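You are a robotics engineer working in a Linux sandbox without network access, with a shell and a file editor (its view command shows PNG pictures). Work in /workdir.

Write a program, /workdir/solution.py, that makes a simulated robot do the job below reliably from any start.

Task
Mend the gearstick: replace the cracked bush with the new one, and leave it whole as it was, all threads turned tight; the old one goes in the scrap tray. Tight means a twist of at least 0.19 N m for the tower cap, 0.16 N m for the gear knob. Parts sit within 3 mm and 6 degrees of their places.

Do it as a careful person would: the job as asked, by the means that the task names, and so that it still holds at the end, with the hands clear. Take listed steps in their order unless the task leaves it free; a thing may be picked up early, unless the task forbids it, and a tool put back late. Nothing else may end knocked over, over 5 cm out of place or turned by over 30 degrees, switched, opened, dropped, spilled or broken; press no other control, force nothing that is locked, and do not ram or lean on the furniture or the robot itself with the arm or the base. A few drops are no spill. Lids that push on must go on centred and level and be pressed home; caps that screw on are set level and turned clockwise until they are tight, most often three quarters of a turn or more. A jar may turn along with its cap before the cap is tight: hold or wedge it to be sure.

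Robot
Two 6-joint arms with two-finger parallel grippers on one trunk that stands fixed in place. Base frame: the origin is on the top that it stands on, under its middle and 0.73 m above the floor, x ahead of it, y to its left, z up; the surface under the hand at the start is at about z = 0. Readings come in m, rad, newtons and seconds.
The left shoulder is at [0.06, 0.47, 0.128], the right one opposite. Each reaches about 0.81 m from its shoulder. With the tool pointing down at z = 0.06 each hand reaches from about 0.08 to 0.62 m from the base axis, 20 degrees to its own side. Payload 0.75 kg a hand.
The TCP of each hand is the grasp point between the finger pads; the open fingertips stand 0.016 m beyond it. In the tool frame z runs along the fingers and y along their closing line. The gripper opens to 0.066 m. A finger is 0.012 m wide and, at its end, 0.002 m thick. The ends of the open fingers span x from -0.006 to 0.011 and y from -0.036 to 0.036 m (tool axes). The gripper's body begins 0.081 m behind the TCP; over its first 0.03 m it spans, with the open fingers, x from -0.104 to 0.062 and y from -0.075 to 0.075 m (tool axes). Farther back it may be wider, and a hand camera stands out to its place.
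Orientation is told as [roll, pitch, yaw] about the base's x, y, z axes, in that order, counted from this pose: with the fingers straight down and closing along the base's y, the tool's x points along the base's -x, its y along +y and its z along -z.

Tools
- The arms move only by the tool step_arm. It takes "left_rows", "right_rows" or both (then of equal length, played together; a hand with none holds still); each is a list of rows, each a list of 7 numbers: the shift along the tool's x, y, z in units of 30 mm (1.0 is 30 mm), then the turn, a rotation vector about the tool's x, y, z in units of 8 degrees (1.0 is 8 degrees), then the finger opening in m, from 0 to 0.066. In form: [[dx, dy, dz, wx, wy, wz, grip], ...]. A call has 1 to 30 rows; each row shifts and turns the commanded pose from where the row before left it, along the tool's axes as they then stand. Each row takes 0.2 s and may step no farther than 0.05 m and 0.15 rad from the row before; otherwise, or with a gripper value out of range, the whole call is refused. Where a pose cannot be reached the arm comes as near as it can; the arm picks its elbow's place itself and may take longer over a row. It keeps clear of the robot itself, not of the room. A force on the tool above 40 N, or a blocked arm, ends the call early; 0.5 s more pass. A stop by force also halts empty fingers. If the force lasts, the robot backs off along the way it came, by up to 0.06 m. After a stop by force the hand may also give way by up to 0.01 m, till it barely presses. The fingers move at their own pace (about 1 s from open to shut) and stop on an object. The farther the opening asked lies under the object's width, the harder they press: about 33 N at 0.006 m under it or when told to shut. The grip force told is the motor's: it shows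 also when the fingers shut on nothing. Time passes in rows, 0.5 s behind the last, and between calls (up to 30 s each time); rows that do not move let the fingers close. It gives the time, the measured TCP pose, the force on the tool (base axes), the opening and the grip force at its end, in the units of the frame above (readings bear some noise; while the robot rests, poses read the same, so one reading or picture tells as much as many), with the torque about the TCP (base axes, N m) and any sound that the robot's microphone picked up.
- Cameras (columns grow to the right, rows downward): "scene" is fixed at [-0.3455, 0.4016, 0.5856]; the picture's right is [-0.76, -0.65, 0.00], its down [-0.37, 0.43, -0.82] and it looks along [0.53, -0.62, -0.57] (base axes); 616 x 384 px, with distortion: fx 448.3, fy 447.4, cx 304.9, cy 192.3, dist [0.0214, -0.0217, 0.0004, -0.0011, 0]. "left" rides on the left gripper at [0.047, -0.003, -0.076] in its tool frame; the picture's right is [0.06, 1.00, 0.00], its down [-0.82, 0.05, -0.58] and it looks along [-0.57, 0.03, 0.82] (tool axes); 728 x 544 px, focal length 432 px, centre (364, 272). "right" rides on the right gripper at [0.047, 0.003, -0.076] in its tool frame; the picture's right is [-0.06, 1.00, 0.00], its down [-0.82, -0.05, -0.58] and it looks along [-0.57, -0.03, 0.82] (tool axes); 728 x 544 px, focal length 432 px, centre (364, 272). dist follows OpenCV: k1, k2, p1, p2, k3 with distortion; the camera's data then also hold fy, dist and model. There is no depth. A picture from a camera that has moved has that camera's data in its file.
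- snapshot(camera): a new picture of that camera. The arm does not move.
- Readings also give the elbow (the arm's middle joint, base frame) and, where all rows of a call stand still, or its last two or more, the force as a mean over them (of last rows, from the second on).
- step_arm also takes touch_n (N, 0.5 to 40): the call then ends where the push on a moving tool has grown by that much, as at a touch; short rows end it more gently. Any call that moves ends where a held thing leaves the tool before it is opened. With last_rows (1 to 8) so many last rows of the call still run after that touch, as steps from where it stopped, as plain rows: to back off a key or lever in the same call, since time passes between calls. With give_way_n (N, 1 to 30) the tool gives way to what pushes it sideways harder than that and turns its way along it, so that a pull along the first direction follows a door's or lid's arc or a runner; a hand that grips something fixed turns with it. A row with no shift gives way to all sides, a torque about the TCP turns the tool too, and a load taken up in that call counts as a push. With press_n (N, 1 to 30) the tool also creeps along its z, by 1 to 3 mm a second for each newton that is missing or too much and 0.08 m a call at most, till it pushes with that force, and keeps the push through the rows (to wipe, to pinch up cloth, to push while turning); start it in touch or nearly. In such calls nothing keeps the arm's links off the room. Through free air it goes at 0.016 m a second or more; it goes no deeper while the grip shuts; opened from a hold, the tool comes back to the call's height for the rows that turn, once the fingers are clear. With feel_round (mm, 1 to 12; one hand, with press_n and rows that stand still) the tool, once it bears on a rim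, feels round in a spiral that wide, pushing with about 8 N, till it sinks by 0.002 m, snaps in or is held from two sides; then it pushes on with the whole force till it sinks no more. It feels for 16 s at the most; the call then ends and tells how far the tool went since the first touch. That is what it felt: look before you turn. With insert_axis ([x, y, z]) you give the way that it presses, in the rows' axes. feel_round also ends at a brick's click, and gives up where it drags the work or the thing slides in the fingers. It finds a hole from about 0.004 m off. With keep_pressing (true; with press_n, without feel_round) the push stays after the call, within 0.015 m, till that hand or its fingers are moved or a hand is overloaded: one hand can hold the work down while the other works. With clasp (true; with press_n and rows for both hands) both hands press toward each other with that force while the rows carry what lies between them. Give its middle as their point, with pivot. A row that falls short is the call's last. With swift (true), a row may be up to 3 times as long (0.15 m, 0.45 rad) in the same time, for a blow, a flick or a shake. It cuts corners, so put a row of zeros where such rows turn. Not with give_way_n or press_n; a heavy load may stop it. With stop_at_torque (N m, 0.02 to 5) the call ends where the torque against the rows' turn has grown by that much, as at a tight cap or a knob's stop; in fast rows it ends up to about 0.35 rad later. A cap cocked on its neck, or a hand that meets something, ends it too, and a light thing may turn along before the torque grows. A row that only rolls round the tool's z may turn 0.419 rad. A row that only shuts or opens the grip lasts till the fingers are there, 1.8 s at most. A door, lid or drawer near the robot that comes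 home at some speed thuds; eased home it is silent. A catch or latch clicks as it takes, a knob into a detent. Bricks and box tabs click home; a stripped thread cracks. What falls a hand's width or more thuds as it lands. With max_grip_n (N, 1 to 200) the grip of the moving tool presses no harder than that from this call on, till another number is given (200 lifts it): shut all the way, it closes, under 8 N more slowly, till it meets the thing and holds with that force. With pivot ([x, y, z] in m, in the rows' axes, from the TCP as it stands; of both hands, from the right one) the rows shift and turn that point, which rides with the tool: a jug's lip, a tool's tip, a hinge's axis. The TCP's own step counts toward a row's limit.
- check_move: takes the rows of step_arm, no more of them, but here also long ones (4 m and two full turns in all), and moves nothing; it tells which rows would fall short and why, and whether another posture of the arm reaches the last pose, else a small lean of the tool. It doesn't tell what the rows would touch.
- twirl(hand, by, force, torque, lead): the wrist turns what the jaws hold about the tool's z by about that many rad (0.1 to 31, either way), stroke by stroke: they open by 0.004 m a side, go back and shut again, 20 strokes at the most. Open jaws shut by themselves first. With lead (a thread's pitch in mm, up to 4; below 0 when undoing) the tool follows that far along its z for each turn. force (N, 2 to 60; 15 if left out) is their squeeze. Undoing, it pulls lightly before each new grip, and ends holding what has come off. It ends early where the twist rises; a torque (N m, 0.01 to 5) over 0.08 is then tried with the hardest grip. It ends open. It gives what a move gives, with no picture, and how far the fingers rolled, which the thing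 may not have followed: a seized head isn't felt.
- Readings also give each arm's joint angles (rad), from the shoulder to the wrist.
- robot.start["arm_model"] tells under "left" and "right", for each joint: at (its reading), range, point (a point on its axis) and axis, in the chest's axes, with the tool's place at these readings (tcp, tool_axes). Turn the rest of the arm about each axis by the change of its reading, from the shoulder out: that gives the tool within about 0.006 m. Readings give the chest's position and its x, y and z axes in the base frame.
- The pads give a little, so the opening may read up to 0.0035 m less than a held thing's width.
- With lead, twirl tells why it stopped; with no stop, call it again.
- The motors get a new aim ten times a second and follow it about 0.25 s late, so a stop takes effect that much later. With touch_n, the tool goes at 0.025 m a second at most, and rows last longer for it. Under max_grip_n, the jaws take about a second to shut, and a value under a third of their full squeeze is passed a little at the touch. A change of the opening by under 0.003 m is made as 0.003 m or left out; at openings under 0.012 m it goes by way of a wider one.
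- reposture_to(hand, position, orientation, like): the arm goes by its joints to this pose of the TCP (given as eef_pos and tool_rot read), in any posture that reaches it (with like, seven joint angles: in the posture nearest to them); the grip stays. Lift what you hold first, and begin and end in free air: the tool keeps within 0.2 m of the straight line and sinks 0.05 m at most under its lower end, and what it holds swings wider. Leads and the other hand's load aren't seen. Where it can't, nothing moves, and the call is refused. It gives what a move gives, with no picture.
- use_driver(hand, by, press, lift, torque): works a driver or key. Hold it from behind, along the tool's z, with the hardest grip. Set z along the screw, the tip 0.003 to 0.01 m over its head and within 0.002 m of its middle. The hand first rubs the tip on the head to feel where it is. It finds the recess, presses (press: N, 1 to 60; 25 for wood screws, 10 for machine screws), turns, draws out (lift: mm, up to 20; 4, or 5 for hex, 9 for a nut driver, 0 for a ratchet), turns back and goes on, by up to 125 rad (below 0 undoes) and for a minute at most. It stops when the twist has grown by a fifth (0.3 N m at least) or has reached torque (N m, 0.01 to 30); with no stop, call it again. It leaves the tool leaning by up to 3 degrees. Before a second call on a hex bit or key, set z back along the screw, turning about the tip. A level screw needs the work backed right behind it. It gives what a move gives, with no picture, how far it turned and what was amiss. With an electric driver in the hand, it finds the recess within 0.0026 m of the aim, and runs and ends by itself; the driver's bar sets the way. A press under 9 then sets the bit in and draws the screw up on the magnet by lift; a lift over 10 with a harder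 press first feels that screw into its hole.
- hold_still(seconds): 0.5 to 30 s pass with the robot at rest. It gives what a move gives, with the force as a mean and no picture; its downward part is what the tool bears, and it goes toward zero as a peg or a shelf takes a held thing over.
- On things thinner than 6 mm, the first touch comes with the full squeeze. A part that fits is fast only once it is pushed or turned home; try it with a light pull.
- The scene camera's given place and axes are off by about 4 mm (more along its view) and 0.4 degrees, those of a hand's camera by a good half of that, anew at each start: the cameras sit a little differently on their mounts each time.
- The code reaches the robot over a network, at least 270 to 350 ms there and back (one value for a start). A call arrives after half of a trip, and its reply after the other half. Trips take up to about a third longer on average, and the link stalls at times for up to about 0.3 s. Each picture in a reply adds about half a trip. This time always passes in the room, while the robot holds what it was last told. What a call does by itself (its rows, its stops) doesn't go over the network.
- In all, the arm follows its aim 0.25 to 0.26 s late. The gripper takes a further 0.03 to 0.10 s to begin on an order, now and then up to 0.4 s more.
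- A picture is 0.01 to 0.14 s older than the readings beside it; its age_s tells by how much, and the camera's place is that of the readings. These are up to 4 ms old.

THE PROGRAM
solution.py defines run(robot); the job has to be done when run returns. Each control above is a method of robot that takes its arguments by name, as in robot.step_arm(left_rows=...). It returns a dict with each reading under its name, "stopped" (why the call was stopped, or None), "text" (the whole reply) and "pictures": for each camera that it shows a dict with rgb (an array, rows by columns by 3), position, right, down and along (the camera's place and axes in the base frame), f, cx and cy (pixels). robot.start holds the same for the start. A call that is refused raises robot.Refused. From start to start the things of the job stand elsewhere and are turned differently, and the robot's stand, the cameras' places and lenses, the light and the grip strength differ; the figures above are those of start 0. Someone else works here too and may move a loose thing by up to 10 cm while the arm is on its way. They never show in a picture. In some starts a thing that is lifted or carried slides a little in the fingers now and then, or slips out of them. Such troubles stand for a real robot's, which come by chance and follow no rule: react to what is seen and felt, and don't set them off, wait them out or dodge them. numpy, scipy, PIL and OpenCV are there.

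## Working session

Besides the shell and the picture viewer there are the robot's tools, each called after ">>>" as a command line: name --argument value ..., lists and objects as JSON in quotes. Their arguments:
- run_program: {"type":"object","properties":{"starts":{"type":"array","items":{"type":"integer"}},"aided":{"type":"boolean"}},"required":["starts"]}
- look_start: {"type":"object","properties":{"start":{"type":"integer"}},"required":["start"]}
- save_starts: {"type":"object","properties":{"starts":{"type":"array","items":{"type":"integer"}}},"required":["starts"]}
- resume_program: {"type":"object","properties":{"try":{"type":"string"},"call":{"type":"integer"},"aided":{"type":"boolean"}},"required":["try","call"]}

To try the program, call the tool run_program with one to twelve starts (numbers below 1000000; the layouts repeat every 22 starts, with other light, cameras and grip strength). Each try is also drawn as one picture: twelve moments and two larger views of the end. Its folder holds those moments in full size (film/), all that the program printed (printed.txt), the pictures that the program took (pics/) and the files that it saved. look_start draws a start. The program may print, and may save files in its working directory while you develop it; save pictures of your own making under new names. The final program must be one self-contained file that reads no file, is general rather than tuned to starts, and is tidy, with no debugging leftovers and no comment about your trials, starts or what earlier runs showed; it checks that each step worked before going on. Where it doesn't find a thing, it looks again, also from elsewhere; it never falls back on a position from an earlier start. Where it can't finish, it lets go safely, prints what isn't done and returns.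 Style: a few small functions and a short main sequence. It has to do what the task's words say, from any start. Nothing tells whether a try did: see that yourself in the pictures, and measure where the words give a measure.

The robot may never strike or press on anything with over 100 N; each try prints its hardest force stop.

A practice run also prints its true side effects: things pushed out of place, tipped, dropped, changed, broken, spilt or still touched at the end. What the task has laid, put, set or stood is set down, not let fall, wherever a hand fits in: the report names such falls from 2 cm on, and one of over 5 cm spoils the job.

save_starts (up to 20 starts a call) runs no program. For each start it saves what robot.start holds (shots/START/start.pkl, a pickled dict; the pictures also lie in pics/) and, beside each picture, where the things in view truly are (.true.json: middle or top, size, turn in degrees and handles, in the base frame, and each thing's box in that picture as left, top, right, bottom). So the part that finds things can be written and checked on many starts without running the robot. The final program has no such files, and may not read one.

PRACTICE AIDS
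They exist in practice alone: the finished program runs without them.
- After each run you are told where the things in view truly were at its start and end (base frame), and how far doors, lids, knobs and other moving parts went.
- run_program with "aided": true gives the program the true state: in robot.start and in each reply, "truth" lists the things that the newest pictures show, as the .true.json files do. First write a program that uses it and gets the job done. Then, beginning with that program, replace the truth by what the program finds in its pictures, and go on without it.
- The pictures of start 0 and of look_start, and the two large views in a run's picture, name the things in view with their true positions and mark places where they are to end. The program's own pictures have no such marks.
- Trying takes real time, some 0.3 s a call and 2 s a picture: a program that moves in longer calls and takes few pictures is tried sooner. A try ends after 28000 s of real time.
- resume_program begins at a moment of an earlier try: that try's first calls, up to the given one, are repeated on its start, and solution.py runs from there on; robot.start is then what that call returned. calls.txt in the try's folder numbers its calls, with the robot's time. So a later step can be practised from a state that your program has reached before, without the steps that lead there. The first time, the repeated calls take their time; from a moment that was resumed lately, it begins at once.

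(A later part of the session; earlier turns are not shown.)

```bash
cd /workdir; ls runs | tail -8; dev/S 037; grep -n "not on its seat" runs/037_start7*/log.txt
```

```text
036_start1
036_start13
036_start3
036_start8
037_start13
037_start5
037_start7
037_start8
== 037_start13 984 1377.6 s step_arm | The gearstick is mended.
 0 0 calibrate right
 7 10 calibrate_camera [-1.9 0.6 1.3] ax[-0.1 0.3 89.7]sc0.68
 7 10 find_gearstick right
 8 10 find_plate [156.0 -32.0 0.0] 
 10 14 locate sc0.77 g[130.8 -14.8] yaw1.6 skew[4.4 0.9 0.0] sag4.3 TRUE [130, -15, 31] t0
 12 17 locate sc0.82 g[131.3 -13.4] yaw1.7 skew[4.5 0.0 0.1] sag1.5 TRUE [130, -15, 31] t0
 12 17 calibrate left
 19 28 calibrate_camera [2.3 -1.0 -1.3] ax[0.1 -0.1 89.9]sc0.67
 19 28 find_gearstick left
 20 28 find_plate [128.0 -24.0 0.0] 
 22 32 locate sc0.78 g[120.8 -16.3] yaw178.2 skew[0.1 3.1 -0.0] sag-1.5 TRUE [130, -15, 31] t0
 24 36 locate sc0.81 g[124.7 -16.2] yaw178.2 skew[0.2 2.4 -0.0] sag-6.1 TRUE [130, -15, 31] t0
 24 36 take_off gear knob
 27 41 free_spot [236.0 40.0]
 27 41 lift_off gear knob left
 30 45 locate sc0.77 g[126.4 -17.2] yaw-180.0 skew[0.2 2.4 1.9] sag-4.5 TRUE [130, -15, 31] t0
 30 45 height_on_lever gear knob 0.2 sc0.74 c0.94 TRUE [130, -15, 169] t0
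 39 59 grasp l p[126.6 -17.6 181.5] w36.0 Fz0 Mz-0.06 q7 -2.88
 47 74 grasp l p[127.0 -16.5 181.3] w36.4 Fz-0 Mz-0.07 q7 -2.88
 55 90 grasp l p[125.9 -17.8 185.6] w36.7 Fz-0 Mz-0.02 q7 -2.89
 62 104 grasp l p[125.4 -16.6 183.5] w36.0 Fz3 Mz-0.10 q7 -2.89
 67 112 slide False to 196 l p[125.2 -18.3 185.0] w36.0 Fz2 Mz0.12 q7 2.80 | 184.8/-8 186.3/-7 187.6/-13
 77 128 grasp l p[126.0 -16.5 188.0] w36.4 Fz-0 Mz0.06 q7 -2.88
 81 135 slide False to 201 l p[125.6 -18.4 190.2] w36.4 Fz3 Mz0.11 q7 2.80 | 191.6/-16 191.6/-19
 89 148 grasp l p[126.9 -16.2 184.4] w36.4 Fz-0 Mz-0.05 q7 -2.88
 94 156 slide False to 197 l p[127.2 -18.7 187.5] w36.4 Fz2 Mz0.11 q7 2.80 | 185.4/-2 186.5/-7 188.4/-15
 101 168 grasp l p[126.4 -18.5 188.0] w36.0 Fz0 Mz-0.11 q7 -2.88
 105 175 slide True to 202 l p[124.8 -18.0 200.6] w36.0 F
 107 178 slide True to 220 l p[124.8 -17.6 221.3] w36.0 F
 108 178 check_hold [0.5 -0.1 7.7] tilt-0.4 sc0.93 c0.98 l p[124.8 -17.6 221.3] w36.0 Fz-6 Mz-0.10 q7 2.81 TRUE [129, -14, 209] t1
 108 178 set_down left
 109 178 choose wrist8 lean-0
 124 203 touch_down 6 to 7 l p[236.3 38.9 29.9] w36.0 Fz9 Mz0.11 q7 0.10 | 56.2/-0 54.0/3 49.9/2 47.4/3 44.9/3 42.6/3 36.5/2 33.5/2 32.6/3(-1,2) 30.0/4 29.9/9
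 128 208 take_off gaiter
 132 214 free_spot [176.0 116.0]
 132 214 lift_off gaiter left
 135 219 locate sc0.77 g[126.9 -16.8] yaw-179.3 skew[0.2 2.4 1.9] sag-5.0 TRUE [131, -15, 31] t0
 135 219 height_on_lever gaiter 0.4 sc0.84 c0.96 TRUE [130, -14, 113] t0
 144 233 grasp l p[126.1 -16.2 111.3] w42.8 Fz6 Mz-0.03 q7 -0.04
 152 243 slide True to 220 l p[126.4 -16.4 221.5] w42.8 F
 153 243 check_hold [-2.6 0.0 -3.3] tilt-0.7 sc0.94 c0.96 l p[126.4 -16.4 221.5] w42.8 Fz-6 Mz-0.10 q7 -0.04 TRUE [131, -16, 223] t0
 153 243 set_down left
 154 243 choose wrist27 lean-1
 167 263 touch_down 6 to -4 l p[173.9 117.6 19.1] w42.8 Fz8 Mz0.10 q7 0.44 | 48.1/2 45.2/2 42.7/3 38.1/2 36.1/4 32.2/3 29.1/3 26.6/3 23.8/4 21.4/4 19.1/8
 171 268 take_off tower cap
 174 272 free_spot [248.0 112.0]
 174 272 lift_off tower cap left
 177 277 locate sc0.78 g[126.9 -16.6] yaw-179.6 skew[0.2 2.4 1.9] sag-5.3 TRUE [131, -15, 31] t0
 177 277 height_on_lever tower cap 0.6 sc0.72 c0.93 TRUE [131, -15, 77] t0
 189 295 grasp l p[124.3 -16.6 86.5] w51.8 Fz2 Mz-0.03 q7 -2.88
 197 310 grasp l p[125.2 -16.8 90.6] w51.8 Fz-0 Mz0.03 q7 -2.88
 201 317 slide False to 104 l p[126.9 -15.4 94.1] w51.8 Fz-3 Mz0.03 q7 2.81 | 92.1/-12 94.1/-16
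 209 330 grasp l p[125.9 -17.4 92.1] w51.8 Fz0 Mz-0.01 q7 -2.88
 213 338 slide False to 105 l p[126.5 -17.2 94.0] w51.8 Fz0 Mz0.08 q7 2.81 | 93.5/-6 93.9/-14
 219 348 grasp l p[125.6 -16.4 93.5] w51.8 Fz-0 Mz0.11 q7 -2.88
 224 356 slide True to 107 l p[126.6 -16.0 109.7] w51.8 Fz-4 Mz-0.01 q7 2.81 | 96.0/-6 99.2/-5 102.6/-5 109.7/-4
 232 366 slide True to 220 l p[126.9 -15.5 221.8] w51.8 F
 233 366 check_hold [1.6 0.0 15.6] tilt1.3 sc0.69 c0.96 l p[126.9 -15.5 221.8] w51.8 Fz-6 Mz-0.11 q7 2.81 TRUE [130, -14, 205] t1
 233 366 set_down left
 234 366 choose wrist32 lean1
 251 394 touch_down 7 to 18 l p[248.7 110.0 36.9] w51.8 Fz10 Mz-0.03 q7 0.50 | 68.9/3 65.4/2(1,2) 62.5/3 59.9/3 56.7/2 55.3/3 51.4/3 47.8/2 44.7/2 41.8/2 39.2/2 37.5/4 36.9/10
 255 400 take_off spring
 259 405 free_spot [224.0 184.0]
 259 405 lift_off spring left
 262 410 locate sc0.78 g[127.6 -15.5] yaw-178.7 skew[0.2 2.4 1.9] sag-5.1 TRUE [131, -14, 31] t0
 262 410 height_on_lever spring 0.3 sc1.00 c0.69 TRUE [131, -14, 82] t0
 271 424 grasp l p[127.9 -14.1 91.9] w17.3 Fz4 Mz-0.07 q7 -0.04
 280 435 slide True to 220 l p[127.7 -16.1 220.5] w17.3 F
 281 435 check_hold [-3.0 -0.0 7.7] tilt3.5 sc0.74 c0.85 l p[127.7 -16.1 220.5] w17.3 Fz-6 Mz0.03 q7 -0.04 TRUE [132, -16, 211] t0
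 281 435 set_down left
 282 435 choose wrist0 lean4
 297 457 touch_down 8 to -4 l p[223.4 184.9 16.9] w17.3 Fz11 Mz-0.08 q7 -0.02 | 43.9/0 42.6/3 39.8/4 36.3/3 33.3/4 29.4/3 26.6/4 23.8/3 21.4/4 17.8/3 16.9/11
 301 463 scrap cracked bush
 307 472 reddest [164.0 -235.3 0.0] 41 
 309 474 reddest [167.2 -239.2 0.0] 43 TRUE [167, -270, 18] t0
 309 474 lift_off cracked bush right
 312 479 locate sc0.72 g[132.2 -12.3] yaw2.1 skew[4.5 0.0 -0.2] sag1.3 TRUE [131, -14, 31] t0
 312 479 height_on_lever cracked bush -0.9 sc0.73 c0.90 TRUE [131, -13, 64] t0
 324 495 grasp r p[133.0 -12.2 83.8] w30.2 Fz-1 Mz-0.08 q7 0.05
 334 508 slide True to 220 r p[131.6 -11.4 219.3] w30.2 F
 335 508 check_hold [-1.1 0.1 19.9] tilt-1.9 sc0.80 c0.92 r p[131.6 -11.4 219.3] w30.2 Fz-5 Mz0.00 q7 0.02 TRUE [130, -14, 201] t1
 338 513 reddest [170.0 -246.4 0.0] 39 TRUE [167, -270, 18] t0
 338 513 set_down right
 339 513 choose wrist-4 lean-2
 352 532 touch_down 8 to 10 r p[169.9 -246.8 35.0] w30.2 Fz11 Mz-0.09 q7 0.20 | 62.9/3 60.3/3 58.1/2 56.0/3 53.0/5 49.7/2 45.3/4 42.6/3 40.7/3 37.5/3 35.5/6 35.0/11
 358 539 make_out [171.1 -249.6 11.3] ax[-2.1 4.6 85.0] sc0.99 c0.70 TRUE [165, -249, 14] t0 
 358 539 put_on new bush
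 364 550 locate sc0.72 g[127.1 -15.6] yaw-178.6 skew[0.2 2.4 1.9] sag-4.8 TRUE [131, -14, 31] t0
 364 550 is_plain 0.98
 364 550 height_on_lever new bush None sc0.52 c0.65 TRUE [86, 247, 19] t0
 367 555 find_part new bush None TRUE [86, 247, 19] t0 
 370 562 find_part new bush [79.5 247.7 15.5] ax[1.1 -1.0 88.6] TRUE [86, 247, 19] t0 
 370 562 free_spot [76.0 160.0]
 370 562 pick_up new bush left
 372 565 choose wrist-20 lean17
 377 574 find_part new bush [80.1 242.1 17.9] ax[-3.5 -1.4 86.2] TRUE [86, 247, 19] t0 
 378 574 choose wrist-5 lean0
 382 582 make_out [80.8 242.2 18.9] ax[-0.5 -1.9 88.0] sc0.86 c0.79 TRUE [86, 247, 19] t0 
 387 591 grasp l p[80.2 242.8 36.4] w30.2 Fz-1 Mz0.09 q7 -0.13
 389 592 check_hold [-1.7 -0.0 18.1] tilt-2.4 sc0.83 c0.70 l p[79.4 242.5 73.5] w30.2 Fz-5 Mz0.02 q7 -0.13 TRUE [84, 246, 56] t0
 389 592 lower_onto_lever new bush left
 394 601 check_hold [-1.6 -0.0 17.9] tilt-2.6 sc0.79 c0.92 l p[126.9 -14.1 209.2] w30.2 Fz4 Mz-0.11 q7 -0.03 TRUE [131, -13, 190] t2
 395 601 locate sc0.71 g[127.1 -16.0] yaw-179.3 skew[0.2 2.4 1.9] sag-5.8 TRUE [131, -14, 31] t0
 405 616 slide True to 165 l p[126.5 -13.4 164.8] w30.2 Fz2 Mz0.06 q7 -0.04 | 193.1/3 187.2/4 181.0/2 175.9/3 171.2/2 167.2/3 164.8/2
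 410 622 slide True to 98 l p[126.3 -14.3 95.0] w30.2 Fz3 Mz-0.01 q7 -0.04 | 152.7/4 136.9/4 122.4/3 107.9/2 95.0/3
 417 631 touch_down 6 to 68 l p[125.8 -14.7 83.7] w30.2 Fz11 Mz0.10 q7 -0.04 | 92.0/2 91.0/4 90.1/6 89.6/8 84.5/2 84.1/8 83.7/11
 425 641 locate sc0.78 g[127.6 -15.6] yaw-178.7 skew[0.2 2.4 1.9] sag-5.2 TRUE [131, -14, 31] t0
 425 641 is_plain 0.41
 425 641 height_on_lever new bush -0.8 sc0.73 c0.96 TRUE [131, -14, 64] t0
 425 641 put_on spring
 426 641 locate sc0.77 g[127.6 -15.7] yaw-178.7 skew[0.2 2.4 1.9] sag-5.2 TRUE [131, -14, 31] t0
 426 641 height_on_lever spring None sc0.40 TRUE [226, 190, 8] t0
 429 647 find_part spring [222.2 193.8 8.6] ax[-1.8 -1.3 87.8] TRUE [226, 190, 8] t0 
 429 647 free_spot [76.0 168.0]
 429 647 pick_up spring left
 431 650 choose wrist-0 lean0
 435 656 find_part spring [222.7 187.4 5.1] ax[-3.6 8.7 80.6] TRUE [226, 190, 8] t0 
 436 656 choose wrist-7 lean-9
 438 659 make_out [223.1 186.6 7.6] ax[-0.8 0.7 88.9] sc0.89 c0.90 TRUE [226, 190, 8] t0 
 445 670 grasp l p[222.8 190.6 19.9] w17.3 Fz0 Mz-0.06 q7 -0.07
 447 672 check_hold [-2.4 0.0 17.5] tilt-18.1 sc0.77 c0.91 l p[222.7 192.1 58.4] w17.3 Fz-5 Mz-0.02 q7 -0.06 TRUE [228, 192, 47] t0
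 447 672 set_down left
 448 672 choose wrist-34 lean-18
 462 694 touch_down 6 to 4 l p[79.2 173.1 28.8] w17.3 Fz9 Mz-0.01 q7 -1.12 | 53.2/2 51.7/4 48.9/3 45.3/5 41.7/4 39.4/4 36.5/4 33.4/4 29.6/1 28.8/9
 469 705 find_part spring [77.2 177.6 17.1] ax[-0.0 -0.7 89.3] TRUE [80, 175, 17] t0 
 469 705 free_spot [224.0 184.0]
 469 705 pick_up spring left
 471 708 choose wrist-3 lean0
 474 713 find_part spring [74.8 170.9 17.2] ax[-0.1 0.2 89.7] TRUE [80, 175, 17] t0 
 475 713 choose wrist-3 lean0
 477 716 make_out [74.9 170.1 17.0] ax[-0.1 0.2 89.7] sc0.86 c0.72 TRUE [80, 175, 17] t0 
 481 724 grasp l p[74.7 171.0 27.7] w16.9 Fz3 Mz-0.03 q7 -0.10
 483 726 check_hold [-1.6 -0.0 11.2] tilt2.3 sc0.86 c0.65 l p[75.5 168.3 67.7] w16.9 Fz-5 Mz0.05 q7 -0.09 TRUE [80, 172, 57] t0
 483 726 lower_onto_lever spring left
 488 734 check_hold [-1.5 0.0 11.1] tilt2.4 sc0.80 c0.84 l p[126.6 -16.0 199.0] w16.9 Fz5 Mz0.10 q7 -0.03 TRUE [131, -13, 187] t2
 489 734 locate sc0.69 g[126.4 -15.7] yaw-179.0 skew[0.2 2.4 1.9] sag-6.3 TRUE [131, -14, 31] t0
 496 744 slide True to 160 l p[126.7 -14.7 159.8] w16.9 Fz3 Mz0.01 q7 -0.04 | 184.5/4 177.6/3 172.3/4 168.1/2 162.8/3 159.8/3
 500 750 slide True to 109 l p[126.3 -14.8 108.5] w16.9 Fz4 Mz-0.11 q7 -0.03 | 149.4/3 132.3/3 118.1/4 108.5/4
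 507 758 touch_down 7 to 79 l p[126.0 -15.9 91.3] w17.3 Fz10 Mz-0.10 q7 -0.03 | 104.2/3 102.1/4 98.6/3 93.9/-0 93.1/7 92.7/8 91.3/10
 514 767 locate sc0.78 g[127.6 -15.5] yaw-178.7 skew[0.2 2.4 1.9] sag-5.1 TRUE [131, -14, 31] t0
 514 767 height_on_lever spring -1.1 sc1.00 c0.67 TRUE [131, -13, 82] t0
 514 767 put_on tower cap
 515 767 locate sc0.78 g[127.6 -15.5] yaw-178.7 skew[0.2 2.4 1.9] sag-5.0 TRUE [131, -14, 31] t0
 515 767 height_on_lever tower cap None sc0.30 TRUE [251, 117, 23] t0
 518 772 find_part tower cap [245.8 122.2 24.9] ax[-1.4 0.3 88.5] TRUE [251, 117, 23] t0 
 518 772 free_spot [76.0 164.0]
 518 772 pick_up tower cap left
 520 775 choose wrist32 lean0
 524 781 find_part tower cap [247.1 114.2 22.4] ax[-1.8 -0.5 88.2] TRUE [251, 117, 23] t0 
 525 781 choose wrist32 lean0
 527 785 make_out [247.3 113.5 22.5] ax[-1.9 -1.2 87.8] sc0.69 c0.86 TRUE [251, 117, 23] t0 
 533 795 grasp l p[247.0 114.8 33.1] w51.8 Fz-0 Mz-0.05 q7 0.53
 535 796 check_hold [-1.1 -0.0 11.0] tilt-0.7 sc0.73 c0.81 l p[247.7 115.3 69.7] w51.8 Fz-7 Mz-0.09 q7 0.53 TRUE [251, 119, 59] t0
 535 796 lower_onto_lever tower cap left
 540 807 check_hold [-1.0 -0.0 10.9] tilt-1.0 sc0.70 c0.97 l p[125.5 -18.5 216.7] w51.8 Fz5 Mz-0.01 q7 2.82 TRUE [129, -14, 204] t2
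 541 807 locate sc0.66 g[125.9 -14.7] yaw-178.5 skew[0.2 2.4 1.9] sag-6.1 TRUE [131, -14, 31] t0
 556 828 slide True to 145 l p[126.3 -15.9 146.7] w51.8 Fz4 Mz-0.08 q7 2.82 | 198.2/3 194.8/3 188.5/2 182.0/2 177.5/2 171.0/-2 170.7/3 166.1/3 161.1/2 156.3/3 150.9/3 146.7/4
 559 832 slide True to 111 l p[124.0 -16.3 109.2] w51.8 Fz2 Mz0.12 q7 2.82 | 131.0/3 115.7/3 109.2/2
 565 840 touch_down 9 to 81 l p[126.5 -17.2 99.9] w51.8 Fz12 Mz-0.06 q7 2.81 | 106.8/2 103.9/3 101.5/3 100.9/7 100.6/7 99.9/12
 566 841 start_thread tower cap left
 570 848 slide False to 109 l p[125.8 -16.3 97.2] w51.8 Fz-1 Mz-0.10 q7 -2.87 | 96.8/-12 97.3/-14
 570 848 tighten tower cap left
 575 857 grasp l p[126.6 -13.4 90.1] w51.8 Fz0 Mz-0.09 q7 2.82
 604 889 twists 0.12 0.16 0.16 0.17 0.21 0.20 0.20 0.17 0.17 0.19 0.18 0.19 0.12 0.12 0.12 0.13 0.10 0.12 0.11 0.17 0.18 0.19 0.14 0.20 0.17 0.18 0.14 0.12 l p[123.5 -12.2 89.6] w51.8 Fz3 Mz
 612 902 go miss [1.3 -0.7 1.4]
 614 905 grasp l p[125.3 -12.3 88.9] w51.8 Fz0 Mz-0.10 q7 2.82
 643 935 twists 0.16 0.16 0.10 0.15 0.18 0.18 0.18 0.17 0.13 0.14 0.14 0.20 0.12 0.17 0.12 0.12 0.12 0.17 0.11 0.16 0.12 0.17 0.14 0.14 0.18 0.13 0.12 0.13 l p[123.8 -12.8 88.1] w51.8 Fz-2 M
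 650 947 grasp l p[124.8 -14.5 88.3] w51.8 Fz0 Mz-0.13 q7 2.81
 660 957 twists 0.11 0.12 0.13 0.16 0.15 0.11 0.27 0.41 0.63 l p[125.1 -14.7 88.1] w51.8 Fz-0 Mz0.63 q7 0.99
 666 965 locate sc0.77 g[125.7 -12.1] yaw-179.8 skew[0.2 2.4 1.9] sag-5.4 TRUE [129, -10, 31] t0
 666 965 height_on_lever tower cap 0.2 sc0.77 c0.94 TRUE [129, -10, 77] t0
 666 965 put_on gaiter
 667 965 locate sc0.78 g[125.8 -12.2] yaw-179.8 skew[0.2 2.4 1.9] sag-5.2 TRUE [129, -10, 31] t0
 667 965 height_on_lever gaiter None sc0.20 TRUE [180, 123, 19] t0
 670 971 find_part gaiter [175.8 127.8 22.6] ax[-1.4 1.1 88.2] TRUE [180, 123, 19] t0 
 670 971 free_spot [248.0 112.0]
 670 971 pick_up gaiter left
 672 974 choose wrist26 lean0
 676 980 find_part gaiter [175.9 119.5 19.9] ax[0.5 -0.8 89.0] TRUE [180, 123, 19] t0 
 677 980 choose wrist27 lean0
 679 984 make_out [175.6 118.6 19.6] ax[0.5 -0.7 89.2] sc0.89 c0.95 TRUE [180, 123, 19] t0 
 687 998 grasp l p[174.6 117.1 18.8] w36.7 Fz2 Mz-0.04 q7 0.42
 689 999 check_hold [-0.8 -0.0 1.0] tilt-1.1 sc0.92 c0.95 l p[174.9 117.8 57.5] w36.7 Fz-5 Mz0.03 q7 0.42 TRUE [179, 122, 58] t0
 689 999 lower_onto_lever gaiter left
 693 1007 check_hold [-0.8 -0.0 0.9] tilt-1.0 sc0.91 c0.95 l p[122.3 -11.9 200.8] w36.7 Fz4 Mz0.04 q7 -0.04 TRUE [126, -9, 199] t1
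 694 1007 locate sc0.75 g[125.2 -12.1] yaw179.7 skew[0.2 2.4 1.9] sag-6.1 TRUE [129, -10, 31] t0
 707 1026 slide True to 139 l p[124.7 -11.6 136.7] w43.2 Fz3 Mz-0.05 q7 -0.04 | 185.2/4 179.2/3 175.9/2(-2,-0) 170.7/3 168.5/-0 165.6/4 157.8/3 151.2/1 147.0/1 143.0/1 141.4/3 136.7/3
 708 1027 slide True to 130 l p[124.7 -12.2 128.1] w43.2 Fz2 Mz-0.04 q7 -0.04 | 128.1/2
 712 1032 touch_down 8 to 100 l p[125.8 -12.2 118.5] w43.2 Fz9 Mz-0.05 q7 -0.04 | 124.7/0 122.8/-1 119.7/2 118.5/9
 720 1042 locate sc0.79 g[125.7 -11.9] yaw-179.9 skew[0.2 2.4 1.9] sag-5.1 TRUE [129, -10, 31] t0
 720 1042 height_on_lever gaiter 0.2 sc0.85 c0.96 TRUE [129, -10, 113] t0
 720 1042 put_on gear knob
 721 1042 locate sc0.79 g[125.5 -11.7] yaw-179.9 skew[0.2 2.4 1.9] sag-4.9 TRUE [129, -10, 31] t0
 721 1042 height_on_lever gear knob None sc0.27 TRUE [240, 43, 19] t0
 724 1048 find_part gear knob [236.2 46.8 17.8] ax[0.9 1.0 88.7] TRUE [240, 43, 19] t0 
 724 1048 free_spot [176.0 116.0]
 724 1048 pick_up gear knob left
 726 1050 choose wrist7 lean0
 731 1058 find_part gear knob [236.7 39.8 21.6] ax[-0.8 1.1 88.6] TRUE [240, 43, 19] t0 
 732 1058 choose wrist8 lean0
 734 1062 make_out [236.6 39.2 21.4] ax[-1.2 1.4 88.2] sc0.81 c0.96 TRUE [240, 43, 19] t0 
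 743 1075 grasp l p[238.1 39.1 30.3] w36.0 Fz1 Mz-0.13 q7 0.11
 745 1077 check_hold [-0.5 -0.1 8.5] tilt-0.4 sc0.92 c0.96 l p[236.7 41.8 67.8] w36.0 Fz-6 Mz0.07 q7 0.10 TRUE [241, 45, 57] t0
 745 1077 lower_onto_lever gear knob left
 751 1089 check_hold [-0.3 -0.1 8.3] tilt-0.7 sc0.89 c0.98 l p[126.3 -12.5 209.5] w36.0 Fz4 Mz0.10 q7 2.82 TRUE [130, -8, 197] t1
< truncated lines 215-745 >
....0] yaw-0.4 skew[-1.5 0.6 -0.3] sag0.7 TRUE [130, -15, 31] t0
 174 290 height_on_lever tower cap 0.6 sc0.85 c0.93 TRUE [130, -15, 77] t0
 190 313 grasp l p[130.0 -13.7 86.7] w51.7 Fz0 Mz0.00 q7 -2.83
 197 328 grasp l p[130.9 -14.0 90.1] w51.7 Fz3 Mz-0.13 q7 -2.83
 201 335 slide False to 103 l p[130.9 -13.4 91.7] w51.7 Fz-0 Mz0.16 q7 2.86 | 91.5/-7 91.7/-14
 207 346 grasp l p[131.6 -14.8 90.5] w51.7 Fz0 Mz-0.11 q7 -2.83
 211 353 slide False to 104 l p[131.2 -14.6 92.4] w51.7 Fz-4 Mz0.04 q7 2.87 | 92.3/-14 92.4/-15
 218 365 grasp l p[131.4 -14.8 93.6] w51.7 Fz0 Mz-0.13 q7 -2.83
 223 374 slide True to 107 l p[129.9 -14.0 106.1] w51.7 Fz-6 Mz0.06 q7 2.85 | 96.2/-7 99.9/-6 102.6/-6 106.1/-6
 231 385 slide True to 220 l p[129.2 -14.0 222.3] w51.7 F
 232 385 check_hold [-1.5 -0.1 10.1] tilt-0.2 sc0.72 c0.95 l p[129.2 -14.0 222.3] w51.7 Fz-8 Mz0.08 q7 2.84 TRUE [129, -12, 211] t2
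 232 385 set_down left
 233 385 choose wrist-3 lean-0
 245 408 touch_down 5 to 13 l p[155.2 173.0 43.7] w51.7 Fz7 Mz0.02 q7 -0.01 | 62.0/1 59.4/3 56.2/2 53.5/1 50.6/2 47.4/3 44.8/2 43.7/7
 249 413 take_off spring
 252 417 free_spot [284.0 176.0]
 252 417 lift_off spring left
 255 422 locate sc0.85 g[131.2 -12.3] yaw0.3 skew[-1.5 0.6 -0.3] sag0.6 TRUE [130, -13, 31] t0
 255 422 height_on_lever spring -0.1 sc0.97 c0.73 TRUE [130, -13, 82] t0
 267 440 grasp l p[131.8 -12.9 95.5] w17.2 Fz-1 Mz0.10 q7 0.03
 276 452 slide True to 220 l p[131.5 -12.8 220.1] w17.2 F
 277 452 check_hold [-0.2 -0.0 11.5] tilt2.1 sc0.83 c0.85 l p[131.5 -12.8 220.1] w17.2 Fz-7 Mz0.02 q7 0.02 TRUE [131, -13, 207] t0
 277 452 set_down left
 278 452 choose wrist-37 lean2
 293 476 touch_down 7 to -1 l p[283.5 175.5 21.6] w17.3 Fz10 Mz-0.03 q7 -0.58 | 47.8/3 45.1/4 39.4/2(1,-2) 38.7/2 35.6/2 32.9/4 29.4/4 26.8/4 23.7/4 22.5/8 21.6/10
 297 483 scrap cracked bush
 303 493 reddest [57.0 -173.0 0.0] 36 
 305 496 reddest [36.0 -174.0 0.0] 37 TRUE [47, -214, 18] t0
 307 497 reddest [36.0 -178.0 0.0] 40 TRUE [47, -214, 18] t0
 307 497 lift_off cracked bush right
 310 501 locate sc0.76 g[123.9 -10.3] yaw0.1 skew[-1.1 2.4 -3.1] sag-3.5 TRUE [130, -13, 31] t0
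 310 501 height_on_lever cracked bush -1.9 sc0.69 c0.90 TRUE [130, -13, 64] t0
 319 516 grasp r p[123.8 -10.9 80.6] w30.3 Fz4 Mz0.11 q7 -0.07
 329 529 slide True to 220 r p[123.6 -11.3 220.9] w30.3 F
 330 529 check_hold [-2.5 -0.1 17.4] tilt-1.3 sc0.85 c0.91 r p[123.6 -11.3 220.9] w30.3 Fz-7 Mz0.02 q7 -0.07 TRUE [130, -13, 205] t1
 333 534 reddest [36.0 -178.0 0.0] 40 TRUE [47, -214, 18] t0
 333 534 set_down right
 334 534 choose wrist-5 lean-1
 346 552 touch_down 5 to 7 r p[36.9 -180.2 30.2] w30.2 Fz9 Mz0.06 q7 -0.00 | 59.5/2 56.5/4 53.6/4 50.6/3 47.3/4 44.5/3 40.7/3 38.0/3 35.7/4 31.7/4 30.2/9
 352 559 make_out [36.3 -180.1 11.9] ax[-0.3 -0.3 89.6] sc0.96 c0.73 TRUE [44, -183, 14] t0 
 352 559 put_on new bush
 358 572 locate sc0.85 g[131.1 -12.5] yaw0.3 skew[-1.5 0.6 -0.3] sag0.4 TRUE [130, -13, 31] t0
 358 572 is_plain 0.93
 358 572 height_on_lever new bush None sc0.62 c0.64 TRUE [164, 94, 16] t90
 361 577 find_part new bush [163.8 97.3 19.2] ax[-7.0 -82.9 1.0] TRUE [164, 94, 16] t90 
 361 577 free_spot [296.0 240.0]
 361 577 pick_up new bush left
 363 580 choose wrist29 lean0
 367 586 find_part new bush [164.6 94.9 17.4] ax[-7.4 -82.6 -0.4] TRUE [164, 94, 16] t90 
 368 586 choose wrist157 lean0
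 373 598 make_out [164.2 94.2 18.3] ax[-7.7 -82.2 -1.5] sc0.91 c0.99 TRUE [164, 94, 16] t90 
 377 606 grasp l p[163.8 96.7 23.3] w30.6 Fz4 Mz0.06 q7 2.77
 379 608 check_hold [1.9 0.0 6.6] tilt89.0 sc0.88 c0.98 l p[163.9 96.7 63.2] w30.6 Fz-3 Mz0.06 q7 2.77 TRUE [163, 94, 56] t90
 379 608 set_down left
 380 608 choose wrist-75 lean0
 395 637 touch_down 8 to 2 l p[293.7 237.9 23.7] w30.6 Fz11 Mz-0.03 q7 -1.27 | 52.2/4 48.5/3 45.9/3 43.2/3 39.8/3 36.1/3 33.1/2 30.3/4 27.3/4 25.6/4 23.7/11
 402 647 find_part new bush [291.3 244.0 19.6] ax[28.8 61.2 1.0] TRUE [293, 241, 16] t90 
 402 647 free_spot [188.0 232.0]
 402 647 pick_up new bush left
 404 650 choose wrist-1 lean0
 407 655 find_part new bush [293.7 241.9 18.0] ax[30.0 60.0 -0.5] TRUE [293, 241, 16] t90 
 408 655 choose wrist104 lean37
 413 666 make_out [290.3 243.6 15.5] ax[30.3 59.7 0.4] sc0.91 c0.94 TRUE [293, 241, 16] t90 
 418 676 grasp l p[291.2 246.7 21.7] w30.3 Fz0 Mz-0.05 q7 0.89
 420 677 check_hold [-2.0 -0.1 7.8] tilt-52.6 sc0.89 c0.97 l p[287.6 247.2 58.5] w30.3 Fz-6 Mz0.03 q7 1.00 TRUE [288, 242, 53] t90
 420 677 set_down left
 421 677 choose wrist-75 lean-37
 436 706 touch_down 10 to -1 l p[192.6 235.1 25.9] w30.4 Fz13 Mz-0.13 q7 -2.32 | 49.6/3 47.1/4 44.1/3 41.0/4 37.6/3 35.0/3(-3,1) 32.0/4 28.8/2 27.1/8 25.9/13
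 443 719 find_part new bush [190.7 229.3 12.8] ax[-3.8 8.0 81.2] TRUE [190, 229, 19] t0 
 443 719 free_spot [296.0 240.0]
 443 719 pick_up new bush left
 445 721 choose wrist-14 lean0
 449 727 find_part new bush [191.5 229.1 18.0] ax[-0.5 -0.6 89.2] TRUE [190, 229, 19] t0 
 450 727 choose wrist-14 lean0
 452 732 make_out [190.6 230.2 21.3] ax[0.1 0.4 89.6] sc0.93 c0.77 TRUE [190, 229, 19] t0 
 458 742 grasp l p[191.2 228.9 39.0] w30.2 Fz0 Mz0.00 q7 -0.20
 460 744 check_hold [0.8 -0.1 18.1] tilt-2.5 sc0.81 c0.76 l p[191.2 229.9 74.8] w30.2 Fz-6 Mz0.08 q7 -0.20 TRUE [190, 230, 55] t0
 460 744 lower_onto_lever new bush left
 465 753 check_hold [0.9 -0.0 18.1] tilt-2.5 sc0.83 c0.88 l p[131.0 -15.1 210.7] w30.2 Fz5 Mz-0.07 q7 0.01 TRUE [130, -14, 192] t3
 466 753 locate sc0.77 g[131.1 -13.2] yaw0.1 skew[-1.5 0.6 -0.3] sag0.0 TRUE [130, -13, 31] t0
 476 768 slide True to 165 l p[132.1 -12.1 165.5] w30.2 Fz1 Mz0.09 q7 0.02 | 195.9/3 190.5/3 187.3/4 183.9/4 178.2/2 172.7/3 170.2/3 165.5/1
 481 775 slide True to 98 l p[131.3 -12.6 98.2] w30.2 Fz4 Mz-0.06 q7 0.02 | 151.6/4 138.0/3 122.3/2 108.1/3 98.2/4
 486 781 touch_down 8 to 68 l p[131.1 -14.3 81.9] w30.2 Fz10 Mz0.16 q7 0.02 | 94.4/4 89.2/-3 89.1/3 82.9/1 81.9/10
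 492 789 locate sc0.85 g[131.0 -12.9] yaw0.3 skew[-1.5 0.6 -0.3] sag0.8 TRUE [130, -13, 31] t0
 492 789 is_plain 0.39
 492 789 height_on_lever new bush 0.0 sc0.75 c0.95 TRUE [130, -13, 64] t0
 492 789 put_on spring
 493 789 locate sc0.84 g[131.1 -13.1] yaw0.3 skew[-1.5 0.6 -0.3] sag0.9 TRUE [130, -13, 31] t0
 493 789 height_on_lever spring None sc0.43 
 496 795 find_part spring [282.6 178.5 8.7] ax[-0.9 -2.1 87.7] TRUE [283, 176, 8] t0 
 496 795 free_spot [296.0 240.0]
 496 795 pick_up spring left
 498 798 choose wrist-22 lean0
 502 804 find_part spring [283.2 176.4 11.4] ax[-0.2 0.8 89.2] TRUE [283, 176, 8] t0 
 503 804 choose wrist-22 lean0
 505 807 make_out [283.1 176.5 11.3] ax[0.0 1.1 88.9] sc0.86 c0.82 TRUE [283, 176, 8] t0 
 512 820 grasp l p[285.5 176.0 24.3] w17.4 Fz0 Mz0.01 q7 -0.35
 514 821 check_hold [0.2 -0.0 13.4] tilt2.0 sc0.83 c0.82 l p[283.1 179.1 62.1] w17.4 Fz-5 Mz0.05 q7 -0.35 TRUE [282, 179, 46] t0
 514 821 lower_onto_lever spring left
 519 830 check_hold [0.1 -0.0 13.6] tilt1.8 sc0.83 c0.84 l p[131.2 -16.0 203.5] w17.4 Fz6 Mz0.10 q7 0.02 TRUE [131, -15, 188] t2
 520 830 locate sc0.78 g[130.6 -12.7] yaw0.3 skew[-1.5 0.6 -0.3] sag-0.8 TRUE [130, -13, 31] t0
 527 841 slide True to 163 l p[131.5 -10.8 161.6] w17.4 Fz-2 Mz-0.10 q7 0.01 | 187.1/-3 184.6/4(-1,2) 176.5/4 171.0/3 167.4/4 161.6/-2(-1,-2)
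 531 846 slide True to 112 l p[130.7 -13.2 110.5] w17.4 Fz4 Mz0.12 q7 0.01 | 149.8/4(1,2) 134.4/3 118.9/3 110.5/4
 539 857 touch_down 6 to 82 l p[131.6 -13.5 91.2] w17.4 Fz10 Mz-0.01 q7 0.02 | 105.2/4 102.8/4 98.0/1 95.3/6 94.4/8 94.4/7 93.9/8 91.2/10
 545 867 locate sc0.83 g[130.8 -12.8] yaw0.4 skew[-1.5 0.6 -0.3] sag0.5 TRUE [130, -13, 31] t0
 545 867 height_on_lever spring -0.9 sc0.95 c0.75 TRUE [130, -13, 82] t0
 545 867 put_on tower cap
 546 867 locate sc0.84 g[130.8 -12.9] yaw0.4 skew[-1.5 0.6 -0.3] sag0.6 TRUE [130, -13, 31] t0
 546 867 height_on_lever tower cap None sc0.30 TRUE [155, 170, 32] t0
 549 873 find_part tower cap [155.5 170.7 29.8] ax[-2.7 3.4 85.7] TRUE [155, 170, 32] t0 
 549 873 free_spot [284.0 176.0]
 549 873 pick_up tower cap left
 551 876 choose wrist-3 lean0
 555 882 find_part tower cap [155.6 171.3 34.2] ax[0.0 -0.1 89.9] TRUE [155, 170, 32] t0 
 556 882 choose wrist-3 lean0
 558 886 make_out [155.6 170.8 34.3] ax[0.2 -0.1 89.8] sc0.74 c0.82 TRUE [155, 170, 32] t0 
 562 894 grasp l p[155.3 170.7 43.9] w51.7 Fz7 Mz0.04 q7 -0.01
 564 895 check_hold [-0.1 -0.1 10.3] tilt-0.3 sc0.74 c0.69 l p[155.2 170.5 79.3] w51.7 Fz-5 Mz0.08 q7 -0.01 TRUE [154, 170, 67] t0
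 564 895 lower_onto_lever tower cap left
 569 907 check_hold [-0.2 -0.1 10.3] tilt-0.3 sc0.75 c0.94 l p[128.9 -14.4 213.0] w51.7 Fz4 Mz-0.02 q7 2.87 TRUE [129, -14, 202] t1
 570 907 locate sc0.74 g[129.4 -11.0] yaw0.7 skew[-1.5 0.6 -0.3] sag0.4 TRUE [130, -13, 31] t0
 584 928 slide True to 145 l p[129.8 -11.7 140.5] w51.7 Fz2 Mz-0.11 q7 2.87 | 198.4/3 194.5/4 189.4/3 188.2/3 184.0/3 175.7/3 168.9/2 165.8/1 162.4/3 156.9/3 150.6/1 147.1/3 140.5/2
 587 932 slide True to 110 l p[130.2 -10.4 109.2] w51.7 Fz3 Mz-0.11 q7 2.87 | 126.2/3 113.5/2 109.2/3
 594 941 touch_down 5 to 80 l p[131.1 -12.9 94.3] w51.7 Fz8 Mz-0.10 q7 2.87 | 104.2/-0 102.6/2 100.2/3 95.6/4 95.5/5 94.4/5(-2,2) 94.3/8(-2,2)
 595 943 start_thread tower cap left
 599 950 slide False to 103 l p[129.6 -11.2 91.6] w51.7 Fz-4 Mz-0.15 q7 -2.82 | 91.0/-10 91.6/-13(1,-2)
 599 950 tighten tower cap left
 606 963 grasp l p[129.6 -11.1 91.5] w51.7 Fz-0 Mz0.15 q7 2.87
 635 996 twists 0.16 0.12 0.14 0.17 0.15 0.13 0.16 0.15 0.10 0.11 0.12 0.19 0.07 0.21 0.19 0.15 0.19 0.22 0.17 0.18 0.14 0.17 0.17 0.15 0.11 0.13 0.13 0.11 l p[129.7 -11.1 90.6] w51.7 Fz-1 M
 642 1007 grasp l p[129.6 -11.8 91.3] w51.7 Fz2 Mz0.03 q7 2.87
 671 1041 twists 0.10 0.16 0.19 0.19 0.19 0.14 0.16 0.12 0.17 0.19 0.17 0.11 0.14 0.11 0.11 0.15 0.15 0.20 0.16 0.15 0.19 0.19 0.18 0.14 0.11 0.18 0.14 0.12 l p[129.9 -11.8 89.7] w51.5 Fz0 M
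 680 1056 grasp l p[129.6 -12.4 89.5] w51.7 Fz-0 Mz0.13 q7 2.87
 690 1067 twists 0.17 0.15 0.14 0.13 0.14 0.18 0.23 0.39 0.59 l p[129.0 -11.2 88.7] w51.6 Fz7 Mz0.59 q7 1.06
 696 1076 locate sc0.81 g[129.5 -10.4] yaw-0.4 skew[-1.5 0.6 -0.3] sag0.3 TRUE [129, -11, 31] t0
 696 1076 height_on_lever tower cap 0.5 sc0.85 c0.93 TRUE [129, -11, 77] t0
 696 1076 put_on gaiter
 697 1076 locate sc0.82 g[129.4 -10.1] yaw-0.4 skew[-1.5 0.6 -0.3] sag0.7 TRUE [129, -11, 31] t0
 697 1076 height_on_lever gaiter None sc0.23 TRUE [268, 104, 19] t0
 700 1082 find_part gaiter [265.7 109.1 25.3] ax[-0.1 0.9 89.1] TRUE [268, 104, 19] t0 
 700 1082 free_spot [152.0 172.0]
 700 1082 pick_up gaiter left
 702 1085 choose wrist-30 lean0
 707 1093 find_part gaiter [268.1 105.0 22.6] ax[0.4 -0.4 89.5] TRUE [268, 104, 19] t0 
 708 1093 choose wrist-30 lean0
 711 1098 make_out [268.5 103.9 22.3] ax[0.2 -0.2 89.7] sc0.87 c0.92 TRUE [268, 104, 19] t0 
 720 1114 grasp l p[268.1 104.8 20.5] w36.1 Fz1 Mz0.00 q7 -0.49
 722 1116 check_hold [0.0 0.0 -1.1] tilt-0.2 sc0.95 c0.90 l p[268.9 103.4 59.1] w36.1 Fz-6 Mz-0.06 q7 -0.49 TRUE [268, 103, 58] t0
 722 1116 lower_onto_lever gaiter left
 727 1125 check_hold [0.0 0.0 -1.0] tilt-0.2 sc0.94 c0.94 l p[129.3 -11.3 198.7] w36.1 Fz5 Mz0.11 q7 0.02 TRUE [129, -10, 198] t0
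 728 1125 locate sc0.76 g[129.2 -10.8] yaw-0.6 skew[-1.5 0.6 -0.3] sag-0.4 TRUE [129, -11, 31] t0
 734 1135 go miss [-0.7 -1.6 1.6]
 744 1148 slide True to 137 l p[128.6 -10.1 136.4] w43.0 Fz2 Mz-0.10 q7 0.02 | 182.7/2 178.8/3 172.1/3 165.9/2 164.0/3 157.9/4 152.9/2 148.9/4 143.1/2 136.4/2
 746 1151 slide True to 128 l p[129.2 -10.8 127.5] w43.0 Fz4 Mz0.07 q7 0.02 | 131.0/4 127.5/4
 752 1159 touch_down 13 to 98 l p[129.6 -11.7 112.3] w43.0 Fz11 Mz-0.08 q7 0.02 | 121.2/-2 117.5/0 116.5/-2 112.8/-1 112.3/3 112.3/11
 759 1170 locate sc0.78 g[129.7 -10.5] yaw-0.5 skew[-1.5 0.6 -0.3] sag0.3 TRUE [129, -11, 31] t0
 759 1170 height_on_lever gaiter 0.4 sc0.85 c0.96 TRUE [129, -11, 113] t0
 759 1170 put_on gear knob
 760 1170 locate sc0.78 g[129.7 -10.7] yaw-0.5 skew[-1.5 0.6 -0.3] sag0.4 TRUE [129, -11, 31] t0
 760 1170 height_on_lever gear knob None sc0.16 TRUE [239, 39, 19] t0
 763 1176 find_part gear knob [238.2 41.8 20.9] ax[1.4 1.6 87.9] TRUE [239, 39, 19] t0 
 763 1176 free_spot [268.0 104.0]
 763 1176 pick_up gear knob left
 765 1179 choose wrist7 lean0
 770 1187 find_part gear knob [239.4 40.1 23.4] ax[-1.0 1.0 88.6] TRUE [239, 39, 19] t0 
 771 1187 choose wrist7 lean0
 773 1190 make_out [239.7 39.9 23.2] ax[-1.1 1.1 88.5] sc0.89 c0.95 TRUE [239, 39, 19] t0 
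 782 1205 grasp l p[239.0 40.2 32.7] w36.1 Fz-1 Mz-0.06 q7 0.16
 784 1206 check_hold [-0.2 -0.1 9.7] tilt-0.2 sc0.94 c0.96 l p[238.7 40.0 69.3] w36.1 Fz-6 Mz0.08 q7 0.15 TRUE [239, 39, 56] t1
 784 1206 lower_onto_lever gear knob left
 789 1218 check_hold [-0.2 -0.2 9.7] tilt-0.3 sc0.94 c0.99 l p[130.6 -13.0 209.6] w36.1 Fz5 Mz-0.10 q7 2.87 TRUE [130, -11, 197] t1
 790 1218 locate sc0.77 g[129.2 -10.5] yaw0.2 skew[-1.5 0.6 -0.3] sag-2.0 TRUE [129, -11, 31] t0
 800 1233 touch_down 16 to 175 l p[128.0 -11.2 187.4] w36.1 Fz18 Mz0.08 q7 2.87 | 194.6/-4 194.7/1 189.8/4 187.6/5 187.6/3 187.6/6 187.5/7 187.4/18
 801 1235 start_thread gear knob left
 808 1246 slide False to 198 l p[132.1 -9.2 186.4] w36.0 Fz6 Mz0.07 q7 -2.83 | 186.3/-3 186.4/0 188.5/0 188.9/-6 189.2/-12(-2,-2)
 808 1246 tighten gear knob left
 814 1258 grasp l p[129.3 -11.8 188.5] w36.5 Fz-0 Mz0.08 q7 2.87
 843 1290 twists 0.17 0.18 0.17 0.16 0.17 0.18 0.15 0.14 0.14 0.13 0.14 0.15 0.18 0.10 0.12 0.15 0.15 0.15 0.11 0.15 0.13 0.15 0.12 0.12 0.14 0.15 0.17 0.12 l p[131.8 -11.2 189.3] w36.3 Fz0 
 851 1304 grasp l p[129.9 -11.0 187.7] w36.7 Fz-0 Mz0.10 q7 2.85
 880 1337 twists 0.18 0.16 0.14 0.15 0.16 0.17 0.15 0.13 0.16 0.19 0.14 0.11 0.15 0.14 0.11 0.12 0.13 0.18 0.16 0.18 0.20 0.14 0.15 0.17 0.14 0.10 0.12 0.09 l p[131.9 -8.9 188.9] w36.3 Fz-3 
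 885 1347 grasp l p[129.4 -11.0 184.1] w36.1 Fz0 Mz-0.09 q7 2.88
 914 1379 twists 0.17 0.17 0.13 0.12 0.17 0.17 0.12 0.18 0.17 0.17 0.13 0.15 0.11 0.18 0.15 0.10 0.14 0.18 0.13 0.12 0.15 0.13 0.15 0.16 0.14 0.15 0.14 0.16 l p[130.3 -9.5 182.8] w35.9 Fz-0 
 920 1390 grasp l p[129.4 -9.8 185.1] w36.7 Fz2 Mz0.12 q7 2.87
 949 1423 twists 0.16 0.12 0.15 0.16 0.19 0.13 0.12 0.15 0.12 0.12 0.15 0.14 0.14 0.15 0.15 0.16 0.10 0.13 0.17 0.15 0.12 0.17 0.11 0.15 0.15 0.15 0.16 0.16 l p[130.2 -8.7 185.2] w36.5 Fz-0 
 957 1436 go miss [-0.2 1.7 -2.1]
 959 1439 grasp l p[129.3 -12.1 184.3] w36.3 Fz2 Mz0.11 q7 2.86
 988 1473 twists 0.16 0.16 0.14 0.17 0.22 0.18 0.11 0.18 0.17 0.16 0.14 0.14 0.14 0.18 0.16 0.14 0.14 0.17 0.13 0.15 0.19 0.13 0.17 0.17 0.16 0.15 0.21 0.16 l p[132.5 -11.3 183.0] w36.1 Fz-3
 996 1486 grasp l p[129.9 -9.4 181.6] w36.1 Fz4 Mz0.07 q7 2.86
1016 1508 twists 0.14 0.16 0.16 0.14 0.15 0.13 0.11 0.12 0.11 0.12 0.13 0.12 0.09 0.16 0.13 0.22 0.32 0.41 1.01 l p[133.9 -8.0 181.6] w36.5 Fz1 Mz1.01 q7 -0.98
1021 1516 locate sc0.86 g[132.0 -8.4] yaw1.6 skew[-1.5 0.6 -0.3] sag-0.2 TRUE [132, -9, 31] t0
1021 1516 height_on_lever gear knob 0.6 sc0.90 c0.95 TRUE [132, -9, 169] t0
1023 1522 end cpu 60
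121: 442   682  MISHAP the new bush is not on its seat
```

```bash
cd /workdir; sed -i 's/Error|\$2"/Error|${2:-XXXX}"/' dev/S; dev/R 037_start7 385 500 'free_spot|choose' 230
```

```text
385 slide True to 163 l p[189.0 -6.7 163.7] w30.6 Fz4 Mz-0.12 q7 0.06 | 189.7/4 185.3/4 182.7/3 175.8/2 175.1/3 168.3/2 163.7/4
390 slide True to 96 l p[187.8 -6.2 93.9] w30.6 Fz2 Mz-0.07 q7 0.07 | 149.1/3 132.2/0 118.3/3 103.8/3 93.9/2
393 touch_down 8 to 66 l p[188.6 -8.0 86.8] w30.6 Fz10 Mz0.04 q7 0.07 | 89.3/-1 87.5/3 86.8/10
401 locate sc0.78 g[189.0 -5.7] yaw2.2 sag1.3 TRUE [182,-11,31] t0
401 is_plain 0.25
401 height_on_lever new bush 3.7 sc0.72 c0.94 TRUE [183,-11,70] t5
401 take_off new bush
404 lift_off new bush left
407 locate sc0.79 g[189.2 -5.8] yaw2.1 sag0.9 TRUE [182,-11,31] t0
407 is_plain 0.29
407 height_on_lever new bush 2.8 sc0.76 c0.91 TRUE [183,-11,70] t5
416 grasp l p[189.1 -5.1 82.6] w30.6 Fz-0 Mz0.00 q7 0.07
425 slide True to 220 l p[189.6 -5.4 220.2] w30.6 Fz
426 check_hold [0.1 -0.1 12.2] tilt4.1 sc0.89 c0.83 l p[189.6 -5.4 220.2] w30.6 Fz-7 Mz0.09 q7 0.05 TRUE [184,-10,208] t4
426 set_down left
438 touch_down 6 to 2 l p[200.4 158.6 33.2] w30.6 Fz8 Mz0.12 q7 0.18 | 51.9/-2 48.7/2 45.7/3 42.5/3 40.4/3 36.3/2 34.0/4 33.2/8
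442 MISHAP the new bush is not on its seat
442 put_on new bush
445 locate sc0.80 g[189.4 -6.3] yaw2.2 sag1.0 TRUE [182,-11,31] t0
445 is_plain 0.85
445 height_on_lever new bush None sc0.59 c0.62 TRUE [194,154,19] t0
448 find_part new bush [200.1 158.7 15.4] ax[-0.3 2.2 87.8] TRUE [194,154,19] t0 
448 pick_up new bush left
453 find_part new bush [199.9 160.2 21.1] ax[-0.4 0.2 89.6] TRUE [194,154,19] t0 
456 make_out [199.5 160.4 20.6] ax[-0.2 0.4 89.5] sc0.92 c0.81 TRUE [194,154,19] t0 
460 grasp l p[200.9 160.7 35.9] w30.6 Fz3 Mz-0.04 q7 0.20
462 check_hold [0.3 -0.1 15.2] tilt0.9 sc0.96 c0.77 l p[200.5 160.8 74.4] w30.6 Fz-5 Mz0.01 q7 0.19 TRUE [194,155,58] t0
462 lower_onto_lever new bush left
467 check_hold [0.4 -0.1 15.2] tilt0.8 sc0.91 c0.89 l p[189.0 -7.5 204.8] w30.6 Fz5 Mz-0.09 q7 0.05 TRUE [183,-11,189] t1
468 locate sc0.75 g[188.9 -6.5] yaw2.2 sag0.4 TRUE [182,-11,31] t0
477 slide True to 162 l p[188.9 -7.1 161.0] w30.6 Fz2 Mz-0.09 q7 0.06 | 190.3/4 185.9/3 180.9/4 176.4/3 173.5/3 167.9/3 164.5/3 161.0/2
482 slide True to 95 l p[189.5 -6.4 93.2] w30.6 Fz3 Mz-0.13 q7 0.07 | 146.3/0 132.7/3 118.2/2 103.1/3 93.2/3
488 touch_down 9 to 65 l p[189.3 -6.9 78.7] w30.6 Fz13 Mz0.00 q7 0.07 | 89.9/4 86.0/3 83.7/4 79.5/0 79.3/6 78.7/13
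495 locate sc0.81 g[189.1 -6.1] yaw2.2 sag1.0 TRUE [182,-11,31] t0
495 is_plain 0.33
495 height_on_lever new bush 0.0 sc0.74 c0.92 TRUE [183,-12,64] t0
495 put_on spring
496 locate sc0.81 g[189.1 -6.2] yaw2.2 sag1.0 TRUE [182,-11,31] t0
496 height_on_lever spring None sc0.31 TRUE [198,218,17] t0
499 find_part spring [204.1 223.5 16.5] ax[-1.2 -0.4 88.7] TRUE [198,218,17] t0 
499 pick_up spring left
```

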